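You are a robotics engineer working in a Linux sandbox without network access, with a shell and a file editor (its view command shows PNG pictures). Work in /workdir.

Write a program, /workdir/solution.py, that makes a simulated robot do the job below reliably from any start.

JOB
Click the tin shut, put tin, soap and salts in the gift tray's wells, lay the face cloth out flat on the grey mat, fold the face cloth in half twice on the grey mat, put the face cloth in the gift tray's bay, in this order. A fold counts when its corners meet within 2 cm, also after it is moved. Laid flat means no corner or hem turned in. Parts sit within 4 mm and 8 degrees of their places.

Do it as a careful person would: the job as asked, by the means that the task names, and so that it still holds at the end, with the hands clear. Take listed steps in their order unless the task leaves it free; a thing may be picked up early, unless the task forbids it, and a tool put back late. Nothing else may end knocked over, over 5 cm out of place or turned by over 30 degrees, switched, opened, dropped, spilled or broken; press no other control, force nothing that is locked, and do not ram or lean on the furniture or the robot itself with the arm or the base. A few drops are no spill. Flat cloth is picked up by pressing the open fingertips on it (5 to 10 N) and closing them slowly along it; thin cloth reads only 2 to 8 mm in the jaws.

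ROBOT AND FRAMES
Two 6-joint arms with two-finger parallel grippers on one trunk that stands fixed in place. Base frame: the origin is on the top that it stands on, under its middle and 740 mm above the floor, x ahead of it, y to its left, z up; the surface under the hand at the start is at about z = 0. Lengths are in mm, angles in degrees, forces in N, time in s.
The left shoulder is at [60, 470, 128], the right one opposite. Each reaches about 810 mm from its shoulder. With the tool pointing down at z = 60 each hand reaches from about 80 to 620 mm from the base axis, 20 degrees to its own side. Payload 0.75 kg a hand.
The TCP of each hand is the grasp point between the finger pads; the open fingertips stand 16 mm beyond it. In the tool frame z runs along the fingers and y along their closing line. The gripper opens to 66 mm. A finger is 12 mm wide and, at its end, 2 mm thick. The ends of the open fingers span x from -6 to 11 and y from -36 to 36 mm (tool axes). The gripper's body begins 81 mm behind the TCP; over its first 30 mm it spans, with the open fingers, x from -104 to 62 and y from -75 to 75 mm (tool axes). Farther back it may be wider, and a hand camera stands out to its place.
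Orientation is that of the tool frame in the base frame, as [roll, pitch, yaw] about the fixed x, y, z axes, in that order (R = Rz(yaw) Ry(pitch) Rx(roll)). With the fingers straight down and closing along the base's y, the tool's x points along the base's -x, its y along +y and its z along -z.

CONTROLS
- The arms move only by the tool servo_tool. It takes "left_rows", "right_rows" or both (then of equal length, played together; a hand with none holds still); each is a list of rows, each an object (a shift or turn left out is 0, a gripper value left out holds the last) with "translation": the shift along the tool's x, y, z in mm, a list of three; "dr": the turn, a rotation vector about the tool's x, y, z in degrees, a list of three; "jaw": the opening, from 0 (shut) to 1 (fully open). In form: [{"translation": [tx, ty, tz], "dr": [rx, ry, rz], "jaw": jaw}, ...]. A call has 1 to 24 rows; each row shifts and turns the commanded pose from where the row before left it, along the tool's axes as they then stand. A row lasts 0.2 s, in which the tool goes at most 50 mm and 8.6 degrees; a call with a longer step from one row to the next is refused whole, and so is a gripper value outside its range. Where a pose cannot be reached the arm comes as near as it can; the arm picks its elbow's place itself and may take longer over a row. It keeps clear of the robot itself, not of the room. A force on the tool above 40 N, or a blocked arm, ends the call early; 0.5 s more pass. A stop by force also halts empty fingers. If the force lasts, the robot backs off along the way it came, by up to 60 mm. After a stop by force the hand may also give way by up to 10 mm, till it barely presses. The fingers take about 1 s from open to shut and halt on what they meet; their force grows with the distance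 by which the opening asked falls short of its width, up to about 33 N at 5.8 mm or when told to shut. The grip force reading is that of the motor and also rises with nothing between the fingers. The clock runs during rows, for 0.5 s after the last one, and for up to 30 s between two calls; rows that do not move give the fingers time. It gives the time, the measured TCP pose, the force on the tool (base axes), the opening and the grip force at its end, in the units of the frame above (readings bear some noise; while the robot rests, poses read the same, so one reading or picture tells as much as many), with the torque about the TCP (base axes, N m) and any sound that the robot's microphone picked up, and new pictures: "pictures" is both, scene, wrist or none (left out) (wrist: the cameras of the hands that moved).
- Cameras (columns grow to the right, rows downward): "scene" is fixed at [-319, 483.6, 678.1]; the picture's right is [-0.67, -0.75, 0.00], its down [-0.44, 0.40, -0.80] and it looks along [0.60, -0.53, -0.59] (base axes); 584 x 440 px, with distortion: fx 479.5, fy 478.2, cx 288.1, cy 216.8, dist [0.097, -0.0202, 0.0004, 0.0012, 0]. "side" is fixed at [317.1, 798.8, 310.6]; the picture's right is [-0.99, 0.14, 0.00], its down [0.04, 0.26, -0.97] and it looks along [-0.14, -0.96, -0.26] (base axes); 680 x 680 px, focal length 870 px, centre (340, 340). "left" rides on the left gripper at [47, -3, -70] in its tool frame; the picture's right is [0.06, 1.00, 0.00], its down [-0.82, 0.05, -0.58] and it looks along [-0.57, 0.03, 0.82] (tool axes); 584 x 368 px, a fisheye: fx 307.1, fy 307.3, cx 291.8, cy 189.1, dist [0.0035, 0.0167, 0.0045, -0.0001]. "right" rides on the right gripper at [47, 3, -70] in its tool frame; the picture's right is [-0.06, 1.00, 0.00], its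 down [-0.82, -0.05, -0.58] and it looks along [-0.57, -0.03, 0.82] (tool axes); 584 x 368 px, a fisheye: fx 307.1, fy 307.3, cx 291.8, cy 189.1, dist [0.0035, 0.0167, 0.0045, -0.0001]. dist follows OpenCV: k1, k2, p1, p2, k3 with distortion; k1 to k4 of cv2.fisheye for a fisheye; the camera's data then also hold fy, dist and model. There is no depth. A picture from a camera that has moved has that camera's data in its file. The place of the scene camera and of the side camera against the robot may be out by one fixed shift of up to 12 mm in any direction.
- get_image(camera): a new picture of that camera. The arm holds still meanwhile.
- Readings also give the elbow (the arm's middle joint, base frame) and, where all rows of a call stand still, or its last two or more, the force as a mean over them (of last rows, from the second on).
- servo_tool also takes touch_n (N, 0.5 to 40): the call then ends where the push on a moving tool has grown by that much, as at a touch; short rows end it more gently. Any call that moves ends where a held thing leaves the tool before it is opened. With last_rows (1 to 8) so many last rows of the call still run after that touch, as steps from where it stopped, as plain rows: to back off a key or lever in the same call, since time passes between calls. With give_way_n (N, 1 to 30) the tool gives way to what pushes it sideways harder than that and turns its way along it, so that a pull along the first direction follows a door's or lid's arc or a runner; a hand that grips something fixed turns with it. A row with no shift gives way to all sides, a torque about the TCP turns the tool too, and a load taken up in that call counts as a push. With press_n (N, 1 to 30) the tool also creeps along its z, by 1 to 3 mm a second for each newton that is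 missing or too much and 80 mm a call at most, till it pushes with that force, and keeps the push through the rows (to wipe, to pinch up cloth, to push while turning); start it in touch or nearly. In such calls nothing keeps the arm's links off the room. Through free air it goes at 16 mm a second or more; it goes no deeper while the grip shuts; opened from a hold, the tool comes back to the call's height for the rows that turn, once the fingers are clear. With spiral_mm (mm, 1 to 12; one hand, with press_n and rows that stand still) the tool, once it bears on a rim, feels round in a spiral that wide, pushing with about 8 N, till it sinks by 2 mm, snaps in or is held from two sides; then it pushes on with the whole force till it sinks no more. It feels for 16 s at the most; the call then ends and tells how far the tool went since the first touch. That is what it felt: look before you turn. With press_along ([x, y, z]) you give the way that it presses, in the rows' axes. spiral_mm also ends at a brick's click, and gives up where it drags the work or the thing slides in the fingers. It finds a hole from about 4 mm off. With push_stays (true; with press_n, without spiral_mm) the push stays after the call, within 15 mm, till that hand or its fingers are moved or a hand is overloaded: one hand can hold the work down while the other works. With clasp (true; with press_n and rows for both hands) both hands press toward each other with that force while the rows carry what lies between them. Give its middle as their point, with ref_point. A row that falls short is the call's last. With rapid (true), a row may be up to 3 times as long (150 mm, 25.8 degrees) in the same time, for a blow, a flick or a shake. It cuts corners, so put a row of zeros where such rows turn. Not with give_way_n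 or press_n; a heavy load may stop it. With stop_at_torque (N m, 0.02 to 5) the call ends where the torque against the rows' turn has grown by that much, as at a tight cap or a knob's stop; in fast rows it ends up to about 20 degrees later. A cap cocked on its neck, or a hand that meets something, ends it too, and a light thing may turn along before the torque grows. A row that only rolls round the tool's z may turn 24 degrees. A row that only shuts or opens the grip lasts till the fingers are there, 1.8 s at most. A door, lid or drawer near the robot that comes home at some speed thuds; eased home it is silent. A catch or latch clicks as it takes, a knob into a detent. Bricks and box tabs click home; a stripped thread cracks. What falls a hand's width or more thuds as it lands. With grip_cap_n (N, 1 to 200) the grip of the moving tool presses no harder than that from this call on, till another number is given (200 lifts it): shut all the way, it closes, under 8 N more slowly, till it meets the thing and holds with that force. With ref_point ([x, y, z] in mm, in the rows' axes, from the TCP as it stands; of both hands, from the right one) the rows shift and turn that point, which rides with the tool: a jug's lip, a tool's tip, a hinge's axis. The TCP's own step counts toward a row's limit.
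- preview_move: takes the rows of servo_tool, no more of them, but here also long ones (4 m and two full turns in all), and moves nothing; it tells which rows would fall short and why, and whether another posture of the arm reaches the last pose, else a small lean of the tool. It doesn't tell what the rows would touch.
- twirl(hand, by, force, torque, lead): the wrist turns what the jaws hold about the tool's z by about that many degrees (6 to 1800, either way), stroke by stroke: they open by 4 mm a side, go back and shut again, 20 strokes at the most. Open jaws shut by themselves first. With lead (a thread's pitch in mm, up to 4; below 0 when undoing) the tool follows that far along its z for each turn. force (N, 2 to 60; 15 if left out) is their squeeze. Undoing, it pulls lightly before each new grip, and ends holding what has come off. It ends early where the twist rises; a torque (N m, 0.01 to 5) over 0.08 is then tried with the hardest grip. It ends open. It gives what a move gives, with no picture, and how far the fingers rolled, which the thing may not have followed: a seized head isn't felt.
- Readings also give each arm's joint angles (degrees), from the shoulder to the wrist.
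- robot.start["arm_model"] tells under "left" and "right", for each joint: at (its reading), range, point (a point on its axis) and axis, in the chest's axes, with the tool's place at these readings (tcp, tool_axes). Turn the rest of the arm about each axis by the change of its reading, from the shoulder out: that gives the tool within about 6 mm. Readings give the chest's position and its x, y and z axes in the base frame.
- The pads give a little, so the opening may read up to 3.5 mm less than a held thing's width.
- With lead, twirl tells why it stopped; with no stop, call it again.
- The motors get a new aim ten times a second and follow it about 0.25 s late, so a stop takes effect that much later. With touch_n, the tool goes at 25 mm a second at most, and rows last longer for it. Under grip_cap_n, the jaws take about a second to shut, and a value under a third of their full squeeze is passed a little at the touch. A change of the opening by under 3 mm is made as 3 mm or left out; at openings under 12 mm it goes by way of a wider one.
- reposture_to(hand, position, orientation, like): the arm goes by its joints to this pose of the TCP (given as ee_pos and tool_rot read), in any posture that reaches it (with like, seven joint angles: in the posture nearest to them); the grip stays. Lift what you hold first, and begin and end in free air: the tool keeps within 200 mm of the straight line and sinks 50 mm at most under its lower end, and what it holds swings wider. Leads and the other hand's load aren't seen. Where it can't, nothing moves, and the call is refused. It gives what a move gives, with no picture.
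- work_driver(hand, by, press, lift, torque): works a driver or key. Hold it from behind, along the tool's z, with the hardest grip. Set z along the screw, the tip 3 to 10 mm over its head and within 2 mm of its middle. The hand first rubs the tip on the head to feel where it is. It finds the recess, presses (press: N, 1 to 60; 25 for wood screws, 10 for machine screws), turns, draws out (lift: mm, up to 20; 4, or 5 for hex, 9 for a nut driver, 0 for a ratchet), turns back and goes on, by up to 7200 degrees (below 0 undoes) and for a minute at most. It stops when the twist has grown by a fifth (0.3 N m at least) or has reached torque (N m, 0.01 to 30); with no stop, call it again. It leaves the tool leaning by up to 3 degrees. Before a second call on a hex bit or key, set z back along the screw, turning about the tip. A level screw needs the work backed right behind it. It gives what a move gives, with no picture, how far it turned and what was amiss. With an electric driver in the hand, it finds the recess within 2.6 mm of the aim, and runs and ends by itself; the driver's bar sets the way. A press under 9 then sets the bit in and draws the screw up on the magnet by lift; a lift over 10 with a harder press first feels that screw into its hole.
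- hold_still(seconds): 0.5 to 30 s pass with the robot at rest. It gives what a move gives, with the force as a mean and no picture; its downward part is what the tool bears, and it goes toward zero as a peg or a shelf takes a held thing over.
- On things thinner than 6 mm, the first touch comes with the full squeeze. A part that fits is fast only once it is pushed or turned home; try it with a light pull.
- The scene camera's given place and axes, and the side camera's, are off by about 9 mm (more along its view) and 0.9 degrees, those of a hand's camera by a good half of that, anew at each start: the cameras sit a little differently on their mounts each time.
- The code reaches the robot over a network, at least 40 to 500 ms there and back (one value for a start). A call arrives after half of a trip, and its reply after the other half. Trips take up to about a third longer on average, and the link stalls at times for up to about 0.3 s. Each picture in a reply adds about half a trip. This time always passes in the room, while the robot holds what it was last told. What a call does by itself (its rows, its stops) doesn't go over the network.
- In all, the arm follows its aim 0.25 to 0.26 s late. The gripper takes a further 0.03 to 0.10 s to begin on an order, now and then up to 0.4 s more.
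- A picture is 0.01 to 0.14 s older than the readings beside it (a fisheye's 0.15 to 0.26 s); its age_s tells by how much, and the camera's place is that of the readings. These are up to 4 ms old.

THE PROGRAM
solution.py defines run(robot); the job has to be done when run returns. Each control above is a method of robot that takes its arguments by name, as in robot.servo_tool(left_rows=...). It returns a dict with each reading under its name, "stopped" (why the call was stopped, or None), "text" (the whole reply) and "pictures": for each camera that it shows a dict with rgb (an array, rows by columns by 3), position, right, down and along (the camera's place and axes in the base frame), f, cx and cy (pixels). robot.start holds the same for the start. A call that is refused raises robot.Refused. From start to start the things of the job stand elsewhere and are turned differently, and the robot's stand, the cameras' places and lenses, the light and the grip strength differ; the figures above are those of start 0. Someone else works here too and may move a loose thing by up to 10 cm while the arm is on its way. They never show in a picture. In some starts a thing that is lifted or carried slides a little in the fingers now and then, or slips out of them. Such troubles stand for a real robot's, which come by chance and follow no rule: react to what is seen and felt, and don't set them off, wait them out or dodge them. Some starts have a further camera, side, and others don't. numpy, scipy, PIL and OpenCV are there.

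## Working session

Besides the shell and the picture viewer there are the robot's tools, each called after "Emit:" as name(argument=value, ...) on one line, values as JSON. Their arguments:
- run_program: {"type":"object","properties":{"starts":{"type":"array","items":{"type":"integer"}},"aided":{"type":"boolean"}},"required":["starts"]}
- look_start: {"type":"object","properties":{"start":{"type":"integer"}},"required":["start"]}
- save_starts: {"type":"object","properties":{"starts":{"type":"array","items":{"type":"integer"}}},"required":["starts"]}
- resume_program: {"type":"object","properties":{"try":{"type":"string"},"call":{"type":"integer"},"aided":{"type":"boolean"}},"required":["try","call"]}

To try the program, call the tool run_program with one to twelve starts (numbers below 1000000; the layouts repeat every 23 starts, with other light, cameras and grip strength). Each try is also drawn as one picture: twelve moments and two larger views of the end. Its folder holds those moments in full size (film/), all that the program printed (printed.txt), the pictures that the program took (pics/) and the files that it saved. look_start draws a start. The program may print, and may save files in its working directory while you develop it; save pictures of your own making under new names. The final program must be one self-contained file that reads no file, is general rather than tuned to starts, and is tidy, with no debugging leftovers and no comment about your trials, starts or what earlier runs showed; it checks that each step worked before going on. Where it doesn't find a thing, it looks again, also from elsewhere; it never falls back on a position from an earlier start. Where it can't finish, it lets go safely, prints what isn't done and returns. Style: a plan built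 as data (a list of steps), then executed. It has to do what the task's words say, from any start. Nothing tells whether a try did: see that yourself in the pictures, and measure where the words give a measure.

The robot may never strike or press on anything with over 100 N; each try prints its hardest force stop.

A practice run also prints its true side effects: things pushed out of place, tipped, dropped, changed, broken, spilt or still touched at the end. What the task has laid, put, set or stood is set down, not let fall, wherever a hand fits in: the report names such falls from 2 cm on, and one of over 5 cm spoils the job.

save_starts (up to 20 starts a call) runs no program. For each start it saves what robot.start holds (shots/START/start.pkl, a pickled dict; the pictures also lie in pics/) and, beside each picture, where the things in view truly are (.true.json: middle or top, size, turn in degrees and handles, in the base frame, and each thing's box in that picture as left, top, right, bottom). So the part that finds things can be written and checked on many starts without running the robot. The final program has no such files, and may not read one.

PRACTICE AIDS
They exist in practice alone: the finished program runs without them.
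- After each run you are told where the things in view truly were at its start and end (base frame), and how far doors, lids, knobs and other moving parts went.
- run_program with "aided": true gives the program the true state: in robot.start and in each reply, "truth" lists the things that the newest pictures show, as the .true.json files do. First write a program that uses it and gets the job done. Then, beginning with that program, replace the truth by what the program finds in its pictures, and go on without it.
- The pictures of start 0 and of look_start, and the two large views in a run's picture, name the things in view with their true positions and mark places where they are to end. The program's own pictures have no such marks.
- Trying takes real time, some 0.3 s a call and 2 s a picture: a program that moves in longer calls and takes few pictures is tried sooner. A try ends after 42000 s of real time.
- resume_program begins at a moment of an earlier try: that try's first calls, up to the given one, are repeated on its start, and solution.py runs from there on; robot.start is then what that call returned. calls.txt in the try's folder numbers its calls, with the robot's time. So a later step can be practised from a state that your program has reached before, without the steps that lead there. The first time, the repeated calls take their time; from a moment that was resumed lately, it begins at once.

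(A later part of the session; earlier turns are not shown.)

```bash
cd /workdir; cat src/h_hands.py; cat src/z_plan.py
```

```text
# ---------------------------------------------------------------- cloth moves

class Hem:
    """One hand's part in a fold. It takes the hem `inset` from a corner, one finger beyond the hem, and turns it
    over till that corner lies `bias` off the lying one. Both come with their neighbours along their hems."""

    DEPTH, GAP, DRAG, RISE, LEAN, OPEN = 46.0, 60.0, 25.0, 85.0, 45, 40.0
    CURL, EDGE, SKIM = {1: 19.5, 2: -3.0}, {1: 3.0, 2: 15.0}, 3.0

    def __init__(self, arm, corners, lying, inset, layers, bias=(0.0, 0.0), twist=0.0, length=CLOTH_SIDE):
        self.arm, self.inset, self.layers, self.bias, self.length = arm, inset, layers, bias, length
        self.corner, self.along = corners[0], unit(corners[1] - corners[0])
        self.lying, self.lying_along = lying[0], unit(lying[1] - lying[0])
        self.side = np.sign(across(self.along) @ (self.lying - self.corner))
        self.way = across(self.along) * self.side
        self.twist = twist + wrap(bearing(self.lying_along) - bearing(self.along))
        self.tilt = self.end_tilt = self.lean = 0.0
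        self.taut = None

    def upright(self):
        point = self.corner + self.along * self.inset + self.way * (self.DEPTH - self.GAP / 2)
        yaw = bearing(self.along if self.layers == 1 else -self.along)
        return stance(point, 0, self.arm.facing(point, yaw), self.along * self.tilt)

    def grip(self, height=0.0):
        """The pose for the pinch, leaning so that one finger meets the cloth as the other meets the mat."""
        back = -self.along * height * math.tan(math.radians(self.tilt))
        return swung(shifted(self.upright(), back, height), self.way * (2 + 2.5 * self.layers))

    def drawn(self, draw):
        return shifted(self.upright(), -self.way * draw, LAYER * self.layers + 6)

    def end(self):
        """Where to let go. The flap in the jaws is what the taut cloth lacks of its length, and it uncurls."""
        flap = self.length - (self.lying - self.taut[:2]) @ self.way + self.CURL[self.layers]
        along = heading(bearing(self.along) + self.twist)
        point = self.lying + self.bias + along * self.inset - across(along) * self.side * flap
        height = LAYER * (self.layers + 1) + self.OPEN / 2 * math.sin(math.radians(self.lean))
        return stance(point, height, self.taut[3] + self.twist, along * self.end_tilt)

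    def arc(self, tenths):
        """Poses along the way over, on which the fingers come to lean so that the flap falls forward."""
        end = self.end()
        return [swung(shifted(self.taut + (end - self.taut) * (1 - math.cos(angle)) / 2, up=self.RISE * math.sin(angle)),
                      -self.way * self.lean * np.clip(angle - math.pi / 2, 0, 1))
                for angle in np.multiply(tenths, math.pi / 10)]

    def release(self):
        """The poses by which the open fingers draw out from under the flap."""
        end = self.arc([10])[0]
        out = end - np.r_[50 * tool_frame(end)[:3, 2], 0, 0, 0]
        return [out, swung(shifted(out, up=30), self.way * self.lean)]

    def wipe(self):
        """The poses by which shut fingertips sweep over the flap, just above it, to push out what stands in a ridge."""
        along, end = heading(bearing(self.along) + self.twist), self.end()
        point = self.lying + self.bias + along * 25
        return [np.r_[point - across(along) * self.side * back, 2 * LAYER * self.layers + up, end[3:]]
                for back, up in ((85, 35), (85, self.SKIM + 5), (80, self.SKIM), (10, self.SKIM), (10, 40))]

    def trial(self, changes):
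        other = copy.copy(self)
        vars(other).update(changes)
        return other

    def first_poses(self, draw):
        return [shifted(self.drawn(draw), up=35), self.drawn(draw), self.grip(), self.grip(60)]

    def last_poses(self, draw):
        trial = self.trial({"taut": self.drawn(draw), "lying": self.lying - self.way * (draw + self.DRAG)})
        return trial.release() + trial.arc((10, 9, 8, 6, 4, 2)) + trial.wipe()[::3] * (self.layers > 1)


class Hands:
    """The ways of looking at, sliding, pinching and laying cloth."""

    VIEWS = ((470, 150, -20), (520, -150, -20), (520, 90, -20), (540, -90, -20), (540, 0, -20))

    def __init__(self, world):
        self.world, self.rig = world, world.rig
        self.left, self.right = world.arms

    def glance(self, arm, point, distance, twist, tilt, height):
        """The cloth in two pictures from one pose, the fingers open and shut, each filling in the other."""
        self.world.park(self.left if arm is self.right else self.right)
        camera = self.world.look(arm, point, distance, twist, tilt, 25)
        if camera is None:
            return None
        self.rig.stay([arm], 6, jaw=0, pictures="wrist")
        shut = self.world.camera(arm)
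        darker = cv2.GaussianBlur(brightness(camera.rgb) - brightness(shut.rgb), (0, 0), 1.5) > 30
        hidden = ndimage.binary_dilation(ndimage.binary_opening(darker, iterations=2), iterations=4)
        shut.rgb = np.where(hidden[..., None], camera.rgb, shut.rgb)
        return ClothView(shut, height)

    def view(self, arm, point, height=CLOTH_HEIGHT, scale=1.0):
        """The most complete view that can be had of the cloth near a point; None if it does not show."""
        best = None
        for distance, twist, tilt in self.VIEWS:
            view = self.glance(arm, point, distance * scale, twist, tilt, height)
            if view is None or view.area < 3000:
                if best is None and view is not None:
                    return None
                continue
            print("   view", view.middle, "area %.2f" % (view.area / CLOTH_SIDE ** 2), "open %.2f" % view.open.mean())  # DEBUG
            best = view if best is None or view.open.mean() > best.open.mean() else best
            if view.whole:
                break
            point = view.middle
        return best

    def fits(self, arm, pose):
        return self.world.headroom(pose) > 6 and self.world.can_stand(arm, pose, 20)

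    def leaned(self, arm, pose, axis=None, most=45):
        """The pose with the least added lean that suits the arm, along `axis` if given; None if there is none."""
        ways = [heading(arm.outward(pose) + more) for more in (0, 45, -45, 90, -90, 135, -135, 180)]
        for lean in range(0, most + 1, 3):
            for way in (ways if axis is None else [axis, -axis])[:None if lean else 1]:
                candidate = pose + np.r_[0, 0, 0, 0, way * lean]
                if self.fits(arm, candidate):
                    return candidate
        return None

    def reach(self, arm, pose, axis=None):
        found = self.leaned(arm, pose, axis)
        if found is None:
            print("! unreachable", arm.side, pose)  # DEBUG
            raise Trouble("the face cloth is out of the " + arm.side + " hand's reach")
        return found

    def come_down(self, poses, gap, height):
        """Bring the fingertips from above to `height` over their poses."""
        if len(poses) == 1:
            self.world.park(self.left if self.right in poses else self.right)
        return all(self.world.travel(arm, self.reach(arm, shifted(pose, up=60)), jaw=gap, rest=0)
                   for arm, pose in sorted(poses.items(), key=lambda item: item[0] is self.left)) and all(
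            self.rig.move({arm: [shifted(pose, up=up)] for arm, pose in poses.items()}, speed=70, rest=0)
            for up in (height + 8, height))

    def rise(self, arms, jaw=None):
        self.rig.move({arm: [self.leaned(arm, shifted(arm.goal, up=50)) if self.fits(arm, arm.goal)
                             else shifted(arm.goal, up=50)] for arm in arms}, speed=120, rest=0, jaw=jaw)

    def slide(self, strokes, force=4.0, height=9):
        """Press shut fingertips on the cloth and draw it along; `strokes` gives each arm's line of points."""
        for apart in (8, 16, 24, 32):
            paths = {}
            for arm, points in strokes.items():
                side = 1 if arm is self.right else -1
                poses = [stance(point, 0, 90 * side, (-6, apart * side)) if len(strokes) > 1
                         else stance(point, 0, arm.outward(np.mean(points, 0))) for point in points]
                paths[arm] = np.array([self.reach(arm, pose) for pose in poses])
            if len(paths) == 1 or min(room_between(*poses) for poses in zip(*paths.values())) > 15:
                break
        else:
            raise Trouble("the hands have no room side by side")
        if self.come_down({arm: path[0] for arm, path in paths.items()}, 0, height):
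            run = np.r_[0, np.cumsum(np.max([norm(np.diff(path[:, :2], axis=0)) for path in paths.values()], 0) + 1)]
            marks = np.r_[np.linspace(0, run[-1], int(np.clip(run[-1] / 18, 3, 16)) + 1)[1:], run[-1]]
            self.rig.play({arm: [None] * 7 + [shifted(np.array([np.interp(mark, run, values) for values in path.T]),
                                                      up=height) for mark in marks]
                           for arm, path in paths.items()}, press_n=force)
        self.rise(strokes)

    def pinch(self, grips, height, force, gap):
        """Press the open fingertips down from `height` over their poses and close them slowly."""
        down = np.mean([-tool_frame(pose)[2, :3] for pose in grips.values()], 0)
        if all(self.rig.move({arm: [shifted(pose, up=up)] for arm, pose in grips.items()}, speed=70, rest=0)
               for up in (height + 9, height)):
            for still in (7, 3, 3):
                if self.rig.stay(grips, still + 4, press_n=force, press_along=unit(down).tolist(),
                                 jaw={arm: min(arm.gap, gap) * np.r_[np.ones(still), 2 / 3, 1 / 3, 0] for arm in grips}):
                    break
        if not self.holds(grips):
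            raise Trouble("the face cloth was not caught")

    def holds(self, arms):
        return all(2.5 < arm.gap < 30 and arm.grip > 2 for arm in arms)

    def carry(self, paths, speed, **options):
        if not (self.rig.move(paths, speed=speed, **options) and self.holds(paths)):
            raise Trouble("the face cloth slipped from the fingers")

    def suit(self, hems, options, poses):
        """Give each hem one of the earliest options whose poses suit its arm and keep the hands apart."""
        fitting = []
        for hem in hems:
            trials = ((rank, option, poses(hem.trial(option))) for rank, option in enumerate(options))
            fitting.append(list(islice((trial for trial in trials if all(self.fits(hem.arm, pose) for pose in trial[2])), 6)))
        for choice in sorted(product(*fitting), key=lambda choice: sum(rank ** 2 for rank, _, _ in choice)):
            if len(hems) == 1 or min(map(room_between, choice[0][2], choice[1][2])) > 35:
                for hem, (_, option, _) in zip(hems, choice):
                    vars(hem).update(option)
                return True
        return False

    def lay_out_moves(self, hems, draw):
        """Tilt the hands as little, and lean them at the end as far, as may be; the draw, cut short if need be."""
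        starts = [{"tilt": tilt} for tilt in sorted(range(-36, 37, 4), key=abs)]
        ends = [{"lean": lean, "end_tilt": tilt}
                for lean in range(Hem.LEAN, -1, -5) for tilt in sorted(range(-24, 25, 4), key=abs)]
        for draw in np.r_[np.arange(draw, 10, -12), 10]:
            if (self.suit(hems, starts, lambda hem: hem.first_poses(draw))
                    and self.suit(hems, ends, lambda hem: hem.last_poses(draw))):
                return draw
        raise Trouble("there is no room to fold the face cloth")

    def close_view(self, arm, height):
        """The cloth in the newest picture, from close by; what is dark beyond and between the fingertips is shadow."""
        camera = self.world.camera(arm)
        tips = camera.pixels(carry(arm.true_tool(), TIP + np.outer([-1, 1], [0, arm.gap / 2, 0])))
        rows, columns = np.indices(camera.rgb.shape[:2])
        between = np.abs(columns - tips[:, 0].mean()) < np.ptp(tips[:, 0]) / 2 - 15
        return ClothView(camera, height, between | (rows < tips[:, 1].min() - 20))

    def sight_corner(self, hem, corner, legs):
        found = self.close_view(hem.arm, Hem.EDGE[hem.layers]).corner_near(corner, legs)
        print("!  corner", None if found is None else (found - corner).round(1))  # DEBUG
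        return found

    def turn_over(self, hems, draw):
        """Pinch the hems, draw the cloth taut, carry them over onto the lying corners and let the flaps fall."""
        rig, arms, thickness = self.rig, [hem.arm for hem in hems], LAYER * hems[0].layers
        draw = self.lay_out_moves(hems, draw)
        print("!  plan", round(draw), [(h.tilt, h.lean, h.end_tilt) for h in hems], uv(self, hems[0].way, hems[0].lying))  # DEBUG
        if self.left not in arms:
            self.world.park(self.left)
        for hem in hems[::-1]:
            self.world.travel(hem.arm, hem.grip(60), jaw=Hem.GAP, rest=0)
        rig.move({hem.arm: [hem.grip(45)] for hem in hems}, speed=70, rest=2, pictures="wrist")
        for hem in hems:
            hem.corner = self.sight_corner(hem, hem.corner, (hem.along * 90, hem.way * 60))
            if hem.corner is None:
                raise Trouble("the face cloth is not where it was")
        self.pinch({hem.arm: hem.grip() for hem in hems}, thickness + 3, 6, Hem.GAP)
        print("!  took", [arm.gap for arm in arms], [(hem.arm.pose() - hem.grip())[:3].round() for hem in hems], uv(self, hems[0].way, hems[0].lying))  # DEBUG
        for hem in hems:
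            hem.inset = (hem.arm.pose()[:2] - hem.corner) @ hem.along
        self.carry({hem.arm: [hem.drawn(3), hem.drawn(draw)] for hem in hems}, 70)
        for hem in hems:
            hem.taut = np.r_[hem.arm.pose()[:3], hem.arm.goal[3:]]
            hem.lying = hem.lying - hem.way * (draw + Hem.DRAG)
        print("!  taut", [hem.taut[:3].round(1) for hem in hems], uv(self, hems[0].way, hems[0].lying))  # DEBUG
        self.carry({hem.arm: hem.arc(range(1, 6)) for hem in hems}, 90, rest=2, pictures="wrist")
        for hem in hems:
            seen = self.sight_corner(hem, hem.lying, (hem.lying_along * 90, -hem.way * 70))
            hem.lying = hem.lying if seen is None else seen
        print("!  apex", ["%.1f" % (hem.length - (hem.lying - hem.taut[:2]) @ hem.way) for hem in hems], uv(self, hems[0].way, hems[0].lying))  # DEBUG
        self.carry({hem.arm: hem.arc(range(6, 10)) for hem in hems}, 80, rest=0)
        self.carry({hem.arm: hem.arc([10]) for hem in hems}, 60)
        print("!  down", [(arm.pose() - arm.goal)[:3].round() for arm in arms], uv(self, hems[0].way, hems[0].lying))  # DEBUG
        rig.stay(arms, 3, jaw=Hem.OPEN)
        print("!  open", uv(self, hems[0].way, hems[0].lying))  # DEBUG
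        rig.move({hem.arm: hem.release() for hem in hems}, speed=70, rest=2, pictures="wrist")
        print("!  done", uv(self, hems[0].way, hems[0].lying), tell(self, hems[0].way))  # DEBUG

    def wipe(self, hem):
        poses = hem.wipe()
        self.rig.go(hem.arm, *poses[:2], speed=80, jaw=0)
        self.rig.go(hem.arm, *poses[2:4], speed=50)
        self.rig.go(hem.arm, poses[4], speed=80, rest=4, jaw=FULL_GAP, pictures="wrist")
        print("!  wiped", uv(self, hem.way, hem.lying), tell(self, hem.way))  # DEBUG


# ---------------------------------------------------------------- the plan

Step = namedtuple("Step", "name action mend", defaults=[None])
MOST_MENDS = 4


def plan(world):
    """The steps in their order. After a trouble, a step's `mend` tells which action to go on from."""
    packer = Packer(world)
    folder = Folder(world, packer)
    return [
        Step("find the gift tray and the grey mat", world.survey),
        Step("click the tin shut", packer.shut_tin),
        Step("put the tin in its well", partial(packer.fill_well, SHUT_TIN)),
        Step("put the soap in its well", partial(packer.fill_well, SOAP)),
        Step("put the salts in their well", partial(packer.fill_well, SALTS)),
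        Step("make room on the mat", folder.make_room),
        Step("lay the face cloth out flat", folder.lay_flat),
        Step("fold the face cloth in half", folder.fold_once),
        Step("fold the face cloth in half again", folder.fold_twice),
        Step("put the face cloth in the bay", folder.pack),
        Step("have the gift tray where it stood", folder.put_tray_back),
    ]


def clear_hands(world):
    """Set down whatever is held, let go, and take both hands up and away."""
    rig = world.rig
    for arm in world.arms:
        if arm.gap > 2 and arm.grip > 2:
            rig.go(arm, shifted(arm.goal, up=min(8 - arm.goal[2], 0)), touch_n=12)
            rig.stay([arm], 3, jaw=min(arm.gap + 30, FULL_GAP))
        if arm.goal[2] < 90:
            rig.go(arm, world.within_reach(arm, shifted(arm.goal, up=95 - arm.goal[2])), speed=100)
    for arm in world.arms[::-1]:
        world.travel(arm, world.rest_pose(arm))


def run(robot):
    world = World(Rig(robot))
    steps = plan(world)
    index = mends = 0
    while index < len(steps):
        step = steps[index]
        try:
            step.action()
            index += 1
        except (Trouble, robot.Refused) as trouble:
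            print("! could not " + step.name + ":", trouble)
            clear_hands(world)
            if step.mend is None or mends == MOST_MENDS:
                print("! not done:", "; ".join(step.name for step in steps[index:]))
                return
    clear_hands(world)
```

```bash
cd /workdir; cat src/a_base.py src/b_rig.py
```

```text
"""Pack the gift tray: shut the tin, fill the wells, then lay out, fold and pack the face cloth.

Both arms are first calibrated on the tray and the mat, as their own cameras see them. The left hand
handles the small parts. The cloth is rubbed flat, folded by turning its hems over, and carried by its
four corners.
"""

import copy
import math
from collections import namedtuple
from functools import partial
from itertools import islice, product

import cv2
import numpy as np
from scipy import ndimage
from scipy.optimize import least_squares
from scipy.spatial.transform import Rotation


class Trouble(Exception):
    """A step that could not be done."""


# ---------------------------------------------------------------- geometry

def turn(vector):
    """Rotation matrix of a rotation vector in degrees."""
    return cv2.Rodrigues(np.radians(np.asarray(vector, float)))[0]


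def turn_of(matrix):
    return np.degrees(Rotation.from_matrix(matrix).as_rotvec())


def frame(position, rotation=None):
    matrix = np.eye(4)
    matrix[:3, 3] = position
    if rotation is not None:
        matrix[:3, :3] = rotation
    return matrix


def flat_frame(x, y, yaw, z=0.0):
    return frame([x, y, z], turn([0, 0, yaw]))


def nudge(step):
    """The frame of a shift and a rotation vector, six numbers."""
    return frame(step[:3], turn(step[3:]))


def inverse(matrix):
    return frame(-matrix[:3, :3].T @ matrix[:3, 3], matrix[:3, :3].T)


def carry(matrix, points):
    return np.asarray(points, float) @ matrix[:3, :3].T + matrix[:3, 3]


def raised(points, z):
    points = np.asarray(points, float)[..., :2]
    return np.concatenate([points, np.full(points.shape[:-1] + (1,), float(z))], -1)


def norm(vector):
    return np.linalg.norm(vector, axis=-1)


def unit(vector):
    vector = np.asarray(vector, float)
    return vector / (norm(vector)[..., None] + 1e-12)


def bearing(vector):
    return math.degrees(math.atan2(vector[1], vector[0]))


def heading(angle):
    return np.array([math.cos(math.radians(angle)), math.sin(math.radians(angle))])


def across(vector):
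    """The vector turned left by a right angle."""
    vector = np.asarray(vector, float)
    return np.stack([-vector[..., 1], vector[..., 0]], -1)


def wrap(angle, period=360.0):
    return (angle + period / 2) % period - period / 2


def distance_to_leg(point, start, end):
    way = end - start
    return norm(start + way * np.clip((point - start) @ way / (way @ way + 1e-9), 0, 1) - point)


def outside_box(points, centre, size):
    """How far points lie outside a box; below 0 inside it."""
    return (np.abs(points[..., :2] - np.asarray(centre)) - np.asarray(size) / 2).max(-1)


# ---------------------------------------------------------------- cameras

class Camera:
    """A picture with its lens; `place` takes camera axes to the base frame."""

    def __init__(self, picture):
        axes = np.array([picture["right"], picture["down"], picture["along"]], float).T
        self.rgb = np.asarray(picture["rgb"])
        self.place = frame(picture["position"], Rotation.from_matrix(axes).as_matrix())
        self.focal = np.array([picture["f"], picture.get("fy", picture["f"])], float)
        self.centre = np.array([picture["cx"], picture["cy"]], float)
        self.dist = np.array(picture.get("dist", np.zeros(5)), float)
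        self.fisheye = picture.get("model") == "fisheye"

    def _stretch(self, angle):
        k, square = self.dist, angle * angle
        return 1 + square * (k[0] + square * (k[1] + square * (k[2] + square * k[3])))

    def project(self, local):
        """Pixels of points given in camera axes."""
        if self.fisheye:
            radius = np.hypot(local[..., 0], local[..., 1]) + 1e-9
            angle = np.arctan2(radius, local[..., 2])
            flat = local[..., :2] * (angle * self._stretch(angle) / radius)[..., None]
        else:
            k, depth = self.dist, np.maximum(local[..., 2], 1e-3)
            x, y = local[..., 0] / depth, local[..., 1] / depth
            square = np.minimum(x * x + y * y, 2.0)
            gain = 1 + square * (k[0] + square * (k[1] + square * k[4]))
            flat = np.stack([x * gain + 2 * k[2] * x * y + k[3] * (square + 2 * x * x),
                             y * gain + k[2] * (square + 2 * y * y) + 2 * k[3] * x * y], -1)
        return flat * self.focal + self.centre

    def pixels(self, points):
        return self.project(carry(inverse(self.place), points))

    def rays(self, pixels):
        """Unit rays of pixels, in camera axes."""
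        pixels = np.asarray(pixels, float)
        flat = (pixels - self.centre) / self.focal
        if self.fisheye:
            radius = norm(flat) + 1e-9
            angle = radius
            for _ in range(8):
                angle = radius / self._stretch(angle)
            return np.concatenate([flat * (np.sin(angle) / radius)[..., None], np.cos(angle)[..., None]], -1)
        rays = raised(flat, 1)
        for _ in range(6):
            rays[..., :2] += (pixels - self.project(rays)) / self.focal
        return unit(rays)

    def on_plane(self, pixels, z):
        """Where the pixels' rays meet the level plane at height z."""
        rays = self.rays(pixels) @ self.place[:3, :3].T
        return self.place[:3, 3] + rays * ((z - self.place[2, 3]) / np.minimum(rays[..., 2], -1e-3))[..., None]


# ---------------------------------------------------------------- arms

DOWN = np.diag([-1.0, 1.0, -1.0])
TIP = np.array([3.5, 0.0, 15.5])
FULL_GAP = 66.0
JOINTS = [0, 1, 3, 4, 5, 6]
JOINT_LAG = np.array([0.1, 0.52, 0.35, 0.07, 0.1, 0.06])


def stance(point, z, yaw, lean=(0.0, 0.0)):
    """A hand's pose: the point between the fingertips, the way its camera faces, and
    the level vector (degrees) by which the fingers point away from straight down."""
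    return np.array([point[0], point[1], z, yaw, lean[0], lean[1]], float)


def tool_frame(pose):
    rotation = turn([pose[5], -pose[4], 0]) @ turn([0, 0, pose[3]]) @ DOWN
    return frame(pose[:3] - rotation @ TIP, rotation)


def stance_of(tool, near):
    """The pose of a tool frame, with the equivalent of its yaw that is nearest to `near`."""
    fingers = tool[:3, 2]
    lean = unit(fingers[:2]) * math.degrees(math.atan2(norm(fingers[:2]), -fingers[2]))
    upright = turn([lean[1], -lean[0], 0]).T @ tool[:3, :3]
    tip = carry(tool, TIP)
    return stance(tip, tip[2], near + wrap(bearing(-upright[:, 0]) - near), lean)


def swung(pose, lean):
    """The pose with the fingers swung about their tips by a further lean."""
    rotation = turn([lean[1], -lean[0], 0]) @ tool_frame(pose)[:3, :3]
    return stance_of(frame(pose[:3] - rotation @ TIP, rotation), pose[3])


def shifted(pose, shift=(0.0, 0.0), up=0.0):
    return pose + np.array([shift[0], shift[1], up, 0, 0, 0])


class Arm:
    """One arm's kinematics, its readings and the joint offsets found by calibration."""

    def __init__(self, side, start):
        model = start["arm_model"][side]
        chest = frame(start["chest position"], np.array(start["chest axes"], float).T)
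        self.side = side
        self.zero = np.array(model["at"], float)[JOINTS]
        self.limits = np.array(model["range"], float)[JOINTS]
        self.points = carry(chest, np.array(model["point"])[JOINTS])
        self.axes = unit(np.array(model["axis"], float)[JOINTS]) @ chest[:3, :3].T
        self.home = chest @ frame(model["tcp"], Rotation.from_matrix(np.array(model["tool_axes"]).T).as_matrix())
        self.base = self.points[0, :2]
        self.span = norm(self.points[2] - self.points[1]) + norm(self.points[4] - self.points[2])
        self.hand_length = norm(self.home[:3, 3] - self.points[4])
        self.offsets = np.zeros(6)
        self.update(start)
        self.given_mount = inverse(self.read) @ Camera(start["pictures"][side]).place
        self.mount = self.given_mount
        self.goal = self.pose()
        self.aimed, self.drift = self.joints, np.zeros(6)

    def update(self, reply):
        side = self.side
        rotation = Rotation.from_euler("xyz", reply[side + "_tool_rot"], degrees=True).as_matrix()
        self.read = frame(reply[side + "_ee_pos"], rotation)
        self.joints = np.array(reply[side + "_joint angles"], float)[JOINTS]
        self.force = np.array(reply[side + "_ft_force"], float)
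        self.gap = float(reply[side + "_finger_gap"])
        self.grip = float(reply[side + "_grasp_force"])

    def chain(self, joints):
        """The tool's frame and each joint's axis and point at these joint angles."""
        moved, axes, points = np.eye(4), [], []
        for axis, point, angle in zip(self.axes, self.points, joints - self.zero):
            axes.append(moved[:3, :3] @ axis)
            points.append(carry(moved, point))
            rotation = turn(axis * angle)
            moved = moved @ frame(point - rotation @ point, rotation)
        return moved @ self.home, np.array(axes), np.array(points)

    def tool(self, joints):
        return self.chain(joints)[0]

    def solve(self, target, joints):
        """Joint angles for a tool frame, starting from `joints`, and the miss in mm."""
        for _ in range(40):
            now, axes, points = self.chain(joints)
            miss = np.r_[target[:3, 3] - now[:3, 3], 200 * np.radians(turn_of(target[:3, :3] @ now[:3, :3].T))]
            if norm(miss) < 0.02:
                break
            slope = np.r_[np.cross(axes, now[:3, 3] - points).T, 200 * axes.T]
            step = np.degrees(np.linalg.solve(slope.T @ slope + 25 * np.eye(6), slope.T @ miss))
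            joints = np.clip(joints + step * min(1.0, 20 / np.abs(step).max()), *self.limits.T)
        return joints, norm(miss)

    def correction(self, joints, offsets=None):
        """Takes a frame on the hand from where it is read to where it truly is."""
        offsets = self.offsets if offsets is None else offsets
        return self.tool(joints + offsets) @ inverse(self.tool(joints))

    def true_tool(self):
        return self.correction(self.joints) @ self.read

    def outward(self, point):
        """Bearing of a point from the arm's base."""
        return bearing(np.asarray(point[:2]) - self.base)

    def facing(self, point, yaw, period=360.0):
        """The equivalent of `yaw` that turns the wrist least at that point."""
        ahead = self.outward(point)
        return ahead + wrap(yaw - ahead, period)

    def pose(self):
        tool = self.true_tool()
        return stance_of(tool, self.outward(carry(tool, TIP)))

    def posture(self, pose):
        """Joint angles for a pose, elbow up and wrist unflipped, and the miss in mm."""
        joints = self.zero.copy()
        swing = self.outward(pose) - self.outward(self.home[:3, 3])
        joints[0] += swing * self.axes[0, 2]
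        joints[5] += (pose[3] - swing - bearing(-self.home[:3, 0])) * self.axes[5, 2]
        return self.solve(tool_frame(pose), np.clip(joints, *self.limits.T))

    def reaches(self, pose):
        """Whether the pose is within reach, with room at the joints' ends."""
        wrist = carry(tool_frame(pose), [0, 0, -self.hand_length])
        if norm(wrist - self.points[1]) > self.span - 12 or abs(pose[3] - self.outward(pose)) > 175:
            return False
        joints, miss = self.posture(pose)
        room = np.minimum(joints - self.limits[:, 0], self.limits[:, 1] - joints)
        return bool(miss < 0.5 and room.min() > 6 and joints[4] > 12)


# ---------------------------------------------------------------- motion

class Rig:
    """Both arms, moved along paths of true poses."""

    def __init__(self, robot):
        self.robot = robot
        self.left, self.right = Arm("left", robot.start), Arm("right", robot.start)
        self.reply = robot.start
        self.snaps = 0

    def call(self, name, **arguments):
        self.reply = getattr(self.robot, name)(**arguments)
        for arm in (self.left, self.right):
            arm.update(self.reply)
        self.snaps += any("snap" in line or "click" in line
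                          for line in self.reply["text"].splitlines() if line.startswith("heard"))
        return self.reply

    def move(self, paths, speed=160.0, rest=1, jaw=None, **options):
        """Play `paths` (arm: list of poses, of equal length) together; True if not stopped."""
        tracks = {arm: [] for arm in paths}
        last = {arm: arm.goal for arm in paths}
        for poses in zip(*paths.values()):
            steps = [pose - last[arm] for arm, pose in zip(paths, poses)]
            count = max(1, *(math.ceil(max(norm(step[:3]) / (0.2 * speed), norm(step[3:]) / 7.0) - 1e-6)
                             for step in steps))
            for arm, step in zip(paths, steps):
                tracks[arm] += [last[arm] + step * (k + 1) / count for k in range(count)]
                last[arm] = tracks[arm][-1]
        return self.play({arm: track + track[-1:] * rest for arm, track in tracks.items()}, jaw, **options)

    def go(self, arm, *poses, **options):
        return self.move({arm: poses}, **options)

    def lower(self, arm, pose, heights, **options):
        """Come down on a pose by steps; each step mends what the joints' friction left of the last."""
        return all(self.go(arm, shifted(pose, up=height), speed=60, **options) for height in heights)

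    def stay(self, arms, count=1, jaw=None, **options):
        """Rows that stand still: to work the jaws, to press, or for a picture."""
        return self.play({arm: [None] * count for arm in arms}, jaw, **options)

    def play(self, tracks, jaw=None, pictures=None, **options):
        length = len(next(iter(tracks.values())))
        for first in range(0, length, 24):
            arguments = dict(options)
            if pictures and first + 24 >= length:
                arguments["pictures"] = pictures
            for arm, track in tracks.items():
                gaps = jaw.get(arm) if isinstance(jaw, dict) else jaw
                gaps = list(gaps) if np.ndim(gaps) else [gaps]
                gaps = (gaps + gaps[-1:] * length)[first:first + 24]
                arguments[arm.side + "_rows"] = self.rows(arm, track[first:first + 24], gaps)
            reply = self.call("servo_tool", **arguments)
            stopped = reply["stopped"] or ("out of reach" in reply["text"]
                                           and any(norm((arm.pose() - arm.goal)[:3]) > 15 for arm in tracks))
            if stopped or "press_n" in options:
                for arm in tracks:
                    arm.goal = arm.pose()
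            if stopped:
                return False
        return True

    @staticmethod
    def rows(arm, track, gaps):
        """Rows that take the arm through true poses (None stands still), leading each joint by its lag."""
        joints, _ = arm.solve(arm.read, arm.joints)
        joints = joints - 0.4 * np.clip(joints - arm.aimed, -0.2, 0.2)
        rows, command = [], arm.tool(joints + arm.drift * JOINT_LAG)
        for pose, gap in zip(track, gaps):
            shift = spin = np.zeros(3)
            if pose is not None:
                wanted = arm.solve(tool_frame(pose), joints + arm.offsets)[0] - arm.offsets
                arm.drift = np.clip(arm.drift + (wanted - joints) / 0.12, -1, 1)
                joints, arm.aimed, arm.goal = wanted, wanted, pose
                step = inverse(command) @ arm.tool(joints + arm.drift * JOINT_LAG)
                shift, spin = (part * min(1.0, most / (norm(part) + 1e-9))
                               for part, most in ((step[:3, 3], 49.5), (turn_of(step[:3, :3]), 8.5)))
                command = command @ nudge(np.r_[shift, spin])
            rows.append({"translation": shift.tolist(), "dr": spin.tolist()})
            if gap is not None:
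                rows[-1]["jaw"] = float(np.clip(gap / FULL_GAP, 0, 1))
        return rows
```

```bash
cd /workdir; cat src/d_world.py src/e_cloth_view.py
```

```text
# ---------------------------------------------------------------- looking and calibrating

HAND_POINTS = np.array([[x, y, z] for x, y, z in (
    (3, -36, 12), (3, 36, 12), (3, -50, -45), (3, 50, -45), (25, -75, -85), (25, 75, -85), (-25, -75, -85),
    (-25, 75, -85), (62, 0, -85), (-104, -25, -95), (-104, 25, -95), (-104, 0, -140), (0, 0, -140), (0, 0, -200))])


def room_for_hand(pose, bases):
    """How far a hand at this pose stays from the mast and the arms' bases."""
    points = carry(tool_frame(pose), HAND_POINTS)
    mast = norm(points[:, :2] + np.outer(np.maximum(points[:, 2] - 80, 0), [0.3, 0]))
    room = (mast - np.interp(points[:, 2], [60, 75, 95, 110], [50, 35, 35, 24])).min()
    for base in bases:
        room = min(room, (norm(points[:, :2] - base) - np.where(points[:, 2] < 25, 112, 78)).min())
    return room


def room_between(first, second):
    """How far two hands at these poses stay from each other."""
    way = unit(first[:2] - second[:2])
    near, far = (carry(tool_frame(pose), HAND_POINTS)[:, :2] @ way for pose in (second, first))
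    return far.min() - near.max()


class Sighting:
    """A shape seen by a hand's camera, with the arm's readings at that moment."""

    def __init__(self, arm, thing, fit, play):
        self.arm, self.thing, self.local = arm, thing, fit.local
        self.joints, self.read = arm.joints, arm.read
        spread = 0.36 * np.linalg.inv(fit.information + np.diag([1e-3] * 3 + [1e-2] * 3))
        spread += np.diag(np.repeat(play, 3) ** 2)
        self.whiten = np.linalg.cholesky(np.linalg.inv(spread)).T


class World:
    """Where tray and mat are, and the arms' calibration against them."""

    def __init__(self, rig):
        self.rig = rig
        self.arms = (rig.left, rig.right)
        self.places = {}
        self.sightings = []

    @property
    def tray(self):
        return self.places[TRAY]

    @property
    def mat(self):
        return self.places[MAT]

    def can_stand(self, arm, pose, room=15):
        return room_for_hand(pose, [other.base for other in self.arms]) > room and arm.reaches(pose)

    def headroom(self, pose):
        """How far the hand's body stays above the tray and the filled wells."""
        points = carry(inverse(self.tray) @ tool_frame(pose), HAND_POINTS[2:])
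        tops = np.where(outside_box(points, (0, 0), TRAY_SIZE) < 12, TRAY_TOP, 0.0)
        tops[outside_box(points, (0, TIN_WELL[1]), (186, 60)) < 18] = 68
        return (points[:, 2] - tops).min()

    def rest_pose(self, arm):
        """Out of the other arm's way, high over the table."""
        point = arm.base + [210, -0.1 * arm.base[1]]
        return stance(point, 220, arm.outward(point))

    def park(self, arm, **options):
        rest = self.rest_pose(arm)
        if norm(arm.goal[:3] - rest[:3]) > 5 and not self.travel(arm, rest, **options):
            free = stance(arm.goal[:2] + [60, 0], arm.goal[2] + 80, arm.goal[3])
            if not (self.rig.go(arm, free, speed=80) and self.travel(arm, rest, **options)):
                raise Trouble("the " + arm.side + " arm is held up")

    def within_reach(self, arm, pose):
        """The pose, drawn at its height toward the arm's rest as far as it must be."""
        way = (self.rest_pose(arm) - pose) * [1, 1, 0, 1, 1, 1]
        return next((pose + way * share for share in np.arange(0, 1, 0.04) if arm.reaches(pose + way * share)), pose)

    def travel(self, arm, pose, height=110, speed=220, **options):
        """Go to a pose by way of a safe height."""
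        path = []
        if norm(pose[:2] - arm.goal[:2]) > 30:
            first, last = (shifted(end, up=max(height - end[2], 0)) for end in (arm.goal, pose))
            count = math.ceil(max(norm((last - first)[:3]) / 88, norm((last - first)[3:]) / 21))
            shares = np.linspace(0, 1, count + 1)[int(arm.goal[2] >= height):count + int(pose[2] < height)]
            path = [self.within_reach(arm, first + (last - first) * share) for share in shares]
        return self.rig.go(arm, *path, pose, speed=speed, **options)

    def vantage(self, arm, target, distance, twist, tilt, aim):
        """A pose near the wished one whose camera sees `target` at the angle `aim` from the fingers' line."""
        wishes = sorted(((abs(more) / 30 + abs(lean) / 8 + (1 - near) * 14, more, lean, near)
                         for more in range(-150, 151, 30) for lean in (-16, -8, 0, 8, 16, 32, 48)
                         for near in (1.0, 0.9, 0.8)))
        for _, more, lean, near in wishes:
            yaw = arm.outward(target) + twist + more
            pose = stance((0, 0), 0, yaw, heading(yaw) * (tilt + lean))
            tool = tool_frame(pose)
            sight = tool[:3, :3] @ turn([0, -aim, 0])[:, 2]
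            pose[:3] += raised(target, 0) - sight * distance * near - carry(tool, arm.mount[:3, 3])
            if pose[2] > 100 and abs(tilt + lean) < 40 and self.can_stand(arm, pose, 40):
                return pose
        return None

    def camera(self, arm):
        """The arm's newest picture, placed by the calibration."""
        if arm.side not in self.rig.reply["pictures"]:
            self.rig.stay([arm], 2, pictures="wrist")
        camera = Camera(self.rig.reply["pictures"][arm.side])
        camera.place = arm.true_tool() @ arm.mount
        return camera

    def look(self, arm, target, distance, twist, tilt, aim=30):
        """A picture of the target by that arm's camera, or None if it cannot get there."""
        pose = self.vantage(arm, target, distance, twist, tilt, aim)
        if pose is None:
            return None
        other = self.arms[arm is self.arms[0]]
        if norm(other.goal[:2] - pose[:2]) < 330:
            self.park(other)
        self.travel(arm, pose, rest=2, jaw=FULL_GAP, pictures="wrist")
        return self.camera(arm)

    def clear_for(self, thing, camera):
        """The pixels in which nothing known hides the thing's edges."""
        clear = clear_mask(camera.rgb) & ~ndimage.binary_dilation(cloth_mask(camera.rgb), iterations=4)
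        if thing is MAT and TRAY in self.places:
            clear &= ~box_mask(camera, self.tray, TRAY_SIZE, TRAY_TOP, 15)
        return clear

    def level(self, place):
        return flat_frame(place[0, 3], place[1, 3], bearing(place[:, 0]))

    def discover(self, arm, thing, spots, part):
        """Search the table for a thing, from one spot after another."""
        for spot, twist in spots:
            for enough in (part, 0.7 * part):
                camera = self.look(arm, spot, 430, twist, -28)
                if camera is None:
                    break
                fit = thing.find(camera, self.clear_for(thing, camera))
                if thing.trusts(fit, enough):
                    self.places[thing] = self.level(camera.place @ fit.local)
                    self.note(arm, thing, fit)
                    return True
                if not thing.trusts(fit, 0.2):
                    break
                spot = (camera.place @ fit.local)[:2, 3]
        return False

    def note(self, arm, thing, fit):
        self.sightings.append(Sighting(arm, thing, fit, (0.1, 0.05) if thing is None else (0.7, 0.15)))
        self.adjust()

    def sight(self, arm, thing, camera):
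        """Add the picture's view of a thing that is already known to the calibration."""
        clear = self.clear_for(thing, camera)
        fit = max((thing.fit(camera, self.places[thing], reach, clear) for reach in (8, 24)),
                  key=lambda fit: fit.agreed)
        if thing.trusts(fit, 0.25) and norm((camera.place @ fit.local - self.places[thing])[:3, 3]) < 45:
            self.note(arm, thing, fit)
            return True
        return False

    def follow_tray(self, camera, hidden=False, search=False):
        """Update the tray's place from a picture; False if the picture does not bear it out."""
        clear = clear_mask(camera.rgb) & ~ndimage.binary_dilation(cloth_mask(camera.rgb) | hidden, iterations=4)
        fits = [TRAY.fit(camera, self.tray, reach, clear, True) for reach in (8, 24)]
        if search and max(fit.share for fit in fits) < 0.5:
            fits += [TRAY.fit(camera, place, 12, clear, True) for place in TRAY.search(camera, clear)]
        for fit in sorted(fits, key=lambda fit: -fit.agreed * fit.share):
            place = self.level(camera.place @ fit.local)
            moved = norm((place - self.tray)[:2, 3])
            share, agreed = (0.2, 14) if moved < 2 else (0.3, 25) if moved < 8 else (0.5, 70)
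            print("   tray", fit.agreed, "%.2f" % fit.share, (inverse(self.tray) @ place)[:2, 3])  # DEBUG
            if fit.share > share and fit.agreed > agreed:
                self.places[TRAY] = place
                return True
        return False

    def sight_fingers(self, arm, camera):
        """Tie the camera to the fingertips that it sees."""
        fit = finger_edges(arm.gap).fit(camera, camera.place @ inverse(arm.mount), 8, np.ones(camera.rgb.shape[:2]))
        if fit.share > 0.8:
            self.note(arm, None, fit)

    def adjust(self):
        """Fit joint offsets, camera mounts and the things' places to all sightings."""
        things = list(self.places)
        priors = np.tile([1.0, 0.7, 0.7, 2.5, 2.5, 2.5, 5, 5, 5, 0.5, 0.5, 0.5], 2)

        def unpack(values):
            arms = {arm: (part[:6], arm.given_mount @ nudge(part[6:]))
                    for arm, part in zip(self.arms, values[:24].reshape(2, 12))}
            places = {thing: self.places[thing] @ flat_frame(*part)
                      for thing, part in zip(things, values[24:].reshape(-1, 3))}
            return arms, places

        def misses(values):
            arms, places = unpack(values)
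            rows = [values[:24] / priors]
            for seen in self.sightings:
                offsets, mount = arms[seen.arm]
                expected = inverse(mount)
                if seen.thing is not None:
                    expected = expected @ inverse(seen.arm.correction(seen.joints, offsets) @ seen.read)
                    expected = expected @ places[seen.thing]
                miss = expected @ inverse(seen.local)
                rows.append(seen.whiten @ np.r_[miss[:3, 3], turn_of(miss[:3, :3])])
            return np.concatenate(rows)

        mounts = [inverse(arm.given_mount) @ arm.mount for arm in self.arms]
        values = [np.r_[arm.offsets, mount[:3, 3], turn_of(mount[:3, :3])] for arm, mount in zip(self.arms, mounts)]
        solved = least_squares(misses, np.concatenate(values + [np.zeros(3 * len(things))]),
                               loss="soft_l1", f_scale=2.0, max_nfev=12, ftol=1e-3)
        arms, self.places = unpack(solved.x)
        for arm, (offsets, mount) in arms.items():
            before = arm.pose()
            arm.offsets, arm.mount = offsets, mount
            arm.goal = arm.goal + arm.pose() - before
        print("   adjust", len(self.sightings), "chi %.2f" % np.abs(solved.fun).mean(), np.abs(solved.fun).max().round(1), solved.x[:24], self.tray[:2, 3])  # DEBUG

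    def survey(self):
        """Find tray and mat, and calibrate each arm on several views of them."""
        left, right = self.arms
        self.rig.move({arm: [self.rest_pose(arm)] for arm in self.arms}, speed=220, jaw=FULL_GAP)
        if not self.discover(left, TRAY, [((260, 170), 90), ((260, 20), 150), ((200, 280), -150), ((400, 170), 150),
                                          ((150, 120), 150)], 0.45):
            raise Trouble("the gift tray was not found")
        for distance, twist, tilt in ((350, 150, -25), (260, 60, -5), (240, -30, 0), (330, -130, -15)):
            camera = self.look(left, self.tray[:2, 3], distance, twist, tilt)
            if camera is not None and self.sight(left, TRAY, camera) and tilt >= -5:
                camera.place = left.true_tool() @ left.mount
                self.sight_fingers(left, camera)
        if not self.discover(right, MAT, [((190, -170), -150), ((190, -170), 150), ((300, -250), -150),
                                          ((250, -50), -150), ((250, -350), 150)], 0.5):
            raise Trouble("the grey mat was not found")
        between = (self.tray[:2, 3] + self.mat[:2, 3]) / 2
        for arm, target, distance, twist, tilt in (
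                (right, self.mat[:2, 3], 370, -60, -20), (right, between, 350, 0, 10),
                (right, self.mat[:2, 3], 400, 60, -20), (right, self.mat[:2, 3], 310, 150, -5),
                (left, between, 380, -150, -35), (left, self.mat[:2, 3], 370, 0, 12)):
            camera = self.look(arm, target, distance, twist, tilt)
            for thing in (MAT, TRAY) if camera is not None else ():
                self.sight(arm, thing, camera)
                camera.place = arm.true_tool() @ arm.mount
            if camera is not None and arm is right and tilt >= -5:
                self.sight_fingers(arm, camera)


# ---------------------------------------------------------------- the cloth in pictures

CLOTH_SIDE, CLOTH_HEIGHT, LAYER = 280.0, 3.0, 6.0


def fit_line(points):
    """A point on the best line, its direction (first point to last) and the points' scatter."""
    middle = points.mean(0)
    _, spread, axes = np.linalg.svd(points - middle, full_matrices=False)
    return middle, axes[0] * np.sign(axes[0] @ (points[-1] - points[0])), spread[1] / math.sqrt(len(points))


def meeting(point_a, way_a, point_b, way_b):
    return point_a + way_a * ((point_b - point_a) @ across(way_b)) / (way_a @ across(way_b) + 1e-9)


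class Corner:
    """A corner of the cloth's outline; `flaw` is small for a true corner that lies flat."""

    def __init__(self, point, inward, angle, flaw):
        self.point, self.inward, self.angle, self.flaw = point, inward, angle, flaw

    def inside(self, depth):
        return self.point + depth * heading(self.inward)


def outside_polygon(points, polygon):
    """How far each point lies outside a polygon; below 0 inside it."""
    polygon = np.asarray(polygon, np.float32)
    return np.array([-cv2.pointPolygonTest(polygon, (float(x), float(y)), True) for x, y in points])


class Sheet:
    """The four-sided figure that fits an outline. Its corners: far right, far left, near left, near right."""

    def __init__(self, outline):
        corners = cv2.boxPoints(cv2.minAreaRect(outline.astype(np.float32))).astype(float)
        corners = np.array(sorted(corners, key=lambda corner: (bearing(corner - corners.mean(0)) + 90) % 360))
        for reach in (16, 6, 4):
            lines = [self.edge(outline, a, b, reach) for a, b in zip(corners, np.roll(corners, -1, 0))]
            corners = np.array([meeting(*lines[k - 1], *lines[k]) for k in range(4)])
        self.corners, self.middle = corners, corners.mean(0)
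        self.sides = norm(np.roll(corners, -1, 0) - corners)
        self.ahead = unit(corners[0] + corners[1] - corners[2] - corners[3])
        self.size = np.array([self.sides[1::2].mean(), self.sides[::2].mean()])
        self.misfit = max(np.abs(outside_polygon(outline, corners)).max(), outside_polygon(corners, outline).max() - 2)

    @staticmethod
    def edge(outline, start, end, reach):
        way = unit(end - start)
        share = (outline - start) @ way / norm(end - start)
        near = (np.abs((outline - start) @ across(way)) < reach) & (np.abs(share - 0.5) < 0.44)
        return fit_line(outline[near][np.argsort(share[near])])[:2] if near.sum() > 12 else (start, way)

    def corner(self, index):
        return Corner(self.corners[index], bearing(self.middle - self.corners[index]), 90.0, 0.0)


class ClothView:
    """The cloth's outline on the table, anticlockwise in steps of 2 mm, from one picture."""

    STEP = 2.0

    def __init__(self, camera, z=CLOTH_HEIGHT, surely=False):
        self.camera, self.clear = camera, clear_mask(camera.rgb, 3, surely)
        self.outline, self.open = np.zeros((0, 2)), np.zeros(0, bool)
        pink, glare = cloth_mask(camera.rgb), camera.rgb.min(2) > 232
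        labels, _ = ndimage.label(pink | glare)
        patches = []
        for label in np.flatnonzero(np.bincount(labels[pink], minlength=1) > 300):
            pixels = np.argwhere(pink & (labels == label))[:, ::-1]
            middle = camera.on_plane(pixels.mean(0), z)
            if -120 < middle[0] < 620 and abs(middle[1]) < 750:
                patches.append((labels == label) & hull_mask(pixels, pink.shape))
        self.mask = ndimage.binary_fill_holes(max(patches, key=np.sum)) if patches else None
        if patches:
            self.trace(z)

    def trace(self, z):
        fine = cv2.resize(cv2.GaussianBlur(self.mask.astype(np.float32), (0, 0), 0.6), None, fx=3, fy=3)
        contours, _ = cv2.findContours((fine > 0.5).astype(np.uint8), cv2.RETR_EXTERNAL, cv2.CHAIN_APPROX_NONE)
        pixels = ndimage.gaussian_filter1d((max(contours, key=len)[:, 0] - 1) / 3, 2, axis=0, mode="wrap")
        points = self.camera.on_plane(pixels, z)[:, :2]
        free = sample(self.clear.astype(np.uint8), pixels, 0) > 0
        if cv2.contourArea(points.astype(np.float32), True) < 0:
            points, free = points[::-1], free[::-1]
        along = np.r_[0, np.cumsum(np.minimum(norm(np.diff(points, axis=0)), 10))]
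        marks = np.arange(0, along[-1], self.STEP)
        self.outline = np.stack([np.interp(marks, along, values) for values in points.T], -1)
        self.open = np.interp(marks, along, free) > 0.99

    @property
    def whole(self):
        return len(self.open) > 0 and self.open.mean() > 0.99

    @property
    def area(self):
        return cv2.contourArea(self.outline.astype(np.float32)) if len(self.outline) else 0.0

    @property
    def middle(self):
        moments = cv2.moments(self.outline.astype(np.float32))
        return np.array([moments["m10"], moments["m01"]]) / moments["m00"]

    def front(self, way, depth):
        """The point `depth` inside the outline, straight that way from its middle."""
        ray = self.middle + np.outer(np.arange(0, 260, 2.0), way)
        return ray[max(np.flatnonzero(outside_polygon(ray, self.outline) < -depth), default=0)]

    def corner_near(self, corner, legs, reach=45.0):
        """The corner expected near that point, whose two edges run about along `legs`; None if it does not show."""
        if not len(self.outline):
            return None
        normals = across(unit(np.roll(self.outline, -2, 0) - np.roll(self.outline, 2, 0)))
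        ways = unit(legs)
        edges = [self.outline[self.open & (normals @ other > 0.85)] for other in ways[::-1]]
        shifts = np.arange(-reach, reach + 1, 3.0)
        best = (0.0, None)
        for angle in range(-16, 17, 2):
            axes = ways @ turn([0, 0, angle])[:2, :2].T
            votes = []
            for edge, order, length in zip(edges, (1, -1), norm(legs)):
                along, off = ((edge - corner) @ np.linalg.inv(axes[::order])).T
                within = np.abs(along - shifts[:, None] - length / 2) < length / 2
                votes.append(within @ np.exp(-((off[:, None] - shifts) / 3) ** 2))
            score = votes[0] * votes[1].T
            if score.max() > best[0]:
                best = (score.max(), corner + shifts[list(np.unravel_index(score.argmax(), score.shape))] @ axes, axes)
        if best[0] < 40:
            return None
        _, corner, axes = best
        lines = []
        for edge, way, length in zip(edges, axes, norm(legs)):
            along = (edge - corner) @ way
            near = (np.abs((edge - corner) @ across(way)) < 4) & (along > 0) & (along < length)
            points = edge[near][np.argsort(along[near])]
            lines.append(fit_line(points)[:2] if np.ptp(along[near]) > 35 else (points.mean(0), way))
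        return meeting(*lines[0], *lines[1])

    def full_square(self):
        """The corners of the square that the cloth would cover if it lay open."""
        best = (-1.0, None)
        for angle in range(90):
            axes = np.array([heading(angle), heading(angle + 90)])
            local = self.outline @ axes.T
            ends = np.array([np.percentile(local, 2, 0) + CLOTH_SIDE / 2, np.percentile(local, 98, 0) - CLOTH_SIDE / 2])
            for x, y in np.ndindex(2, 2):
                centre = np.array([ends[x, 0], ends[y, 1]])
                score = np.exp(-(outside_box(local, centre, (CLOTH_SIDE, CLOTH_SIDE)) / 4) ** 2).sum()
                if score > best[0]:
                    best = (score, box_corners(centre, (CLOTH_SIDE, CLOTH_SIDE)) @ axes)
        return best[1]

    def corners(self, leg=34):
        """The outline's sharp corners, the best first."""
        count, far, near = len(self.outline), round(leg / self.STEP), 3
        if count < 4 * far:
            return []
        before, after = (unit(np.roll(self.outline, shift, 0) - self.outline) for shift in (7, -7))
        bend = np.where((across(after) * before).sum(1) > 0, (before * after).sum(1), -1)
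        found = []
        for index in np.flatnonzero((bend > -0.62) & (bend == ndimage.maximum_filter1d(bend, 13, mode="wrap"))):
            legs = [(index + way * np.arange(near, far + 1)) % count for way in (-1, 1)]
            if not self.open[(index + np.arange(-10, 11)) % count].all():
                continue
            legs = [leg[np.logical_and.accumulate(self.open[leg])] for leg in legs]
            (point_a, way_a, scatter_a), (point_b, way_b, scatter_b) = (fit_line(self.outline[leg]) for leg in legs)
            point = meeting(point_a, way_a, point_b, way_b)
            angle = math.degrees(math.acos(np.clip(way_a @ way_b, -1, 1)))
            flaw = abs(angle - 90) / 10 + scatter_a + scatter_b + norm(self.outline - point).min() / 2
            found.append(Corner(point, bearing(way_a + way_b), angle, flaw))
        return sorted(found, key=lambda corner: corner.flaw)
```

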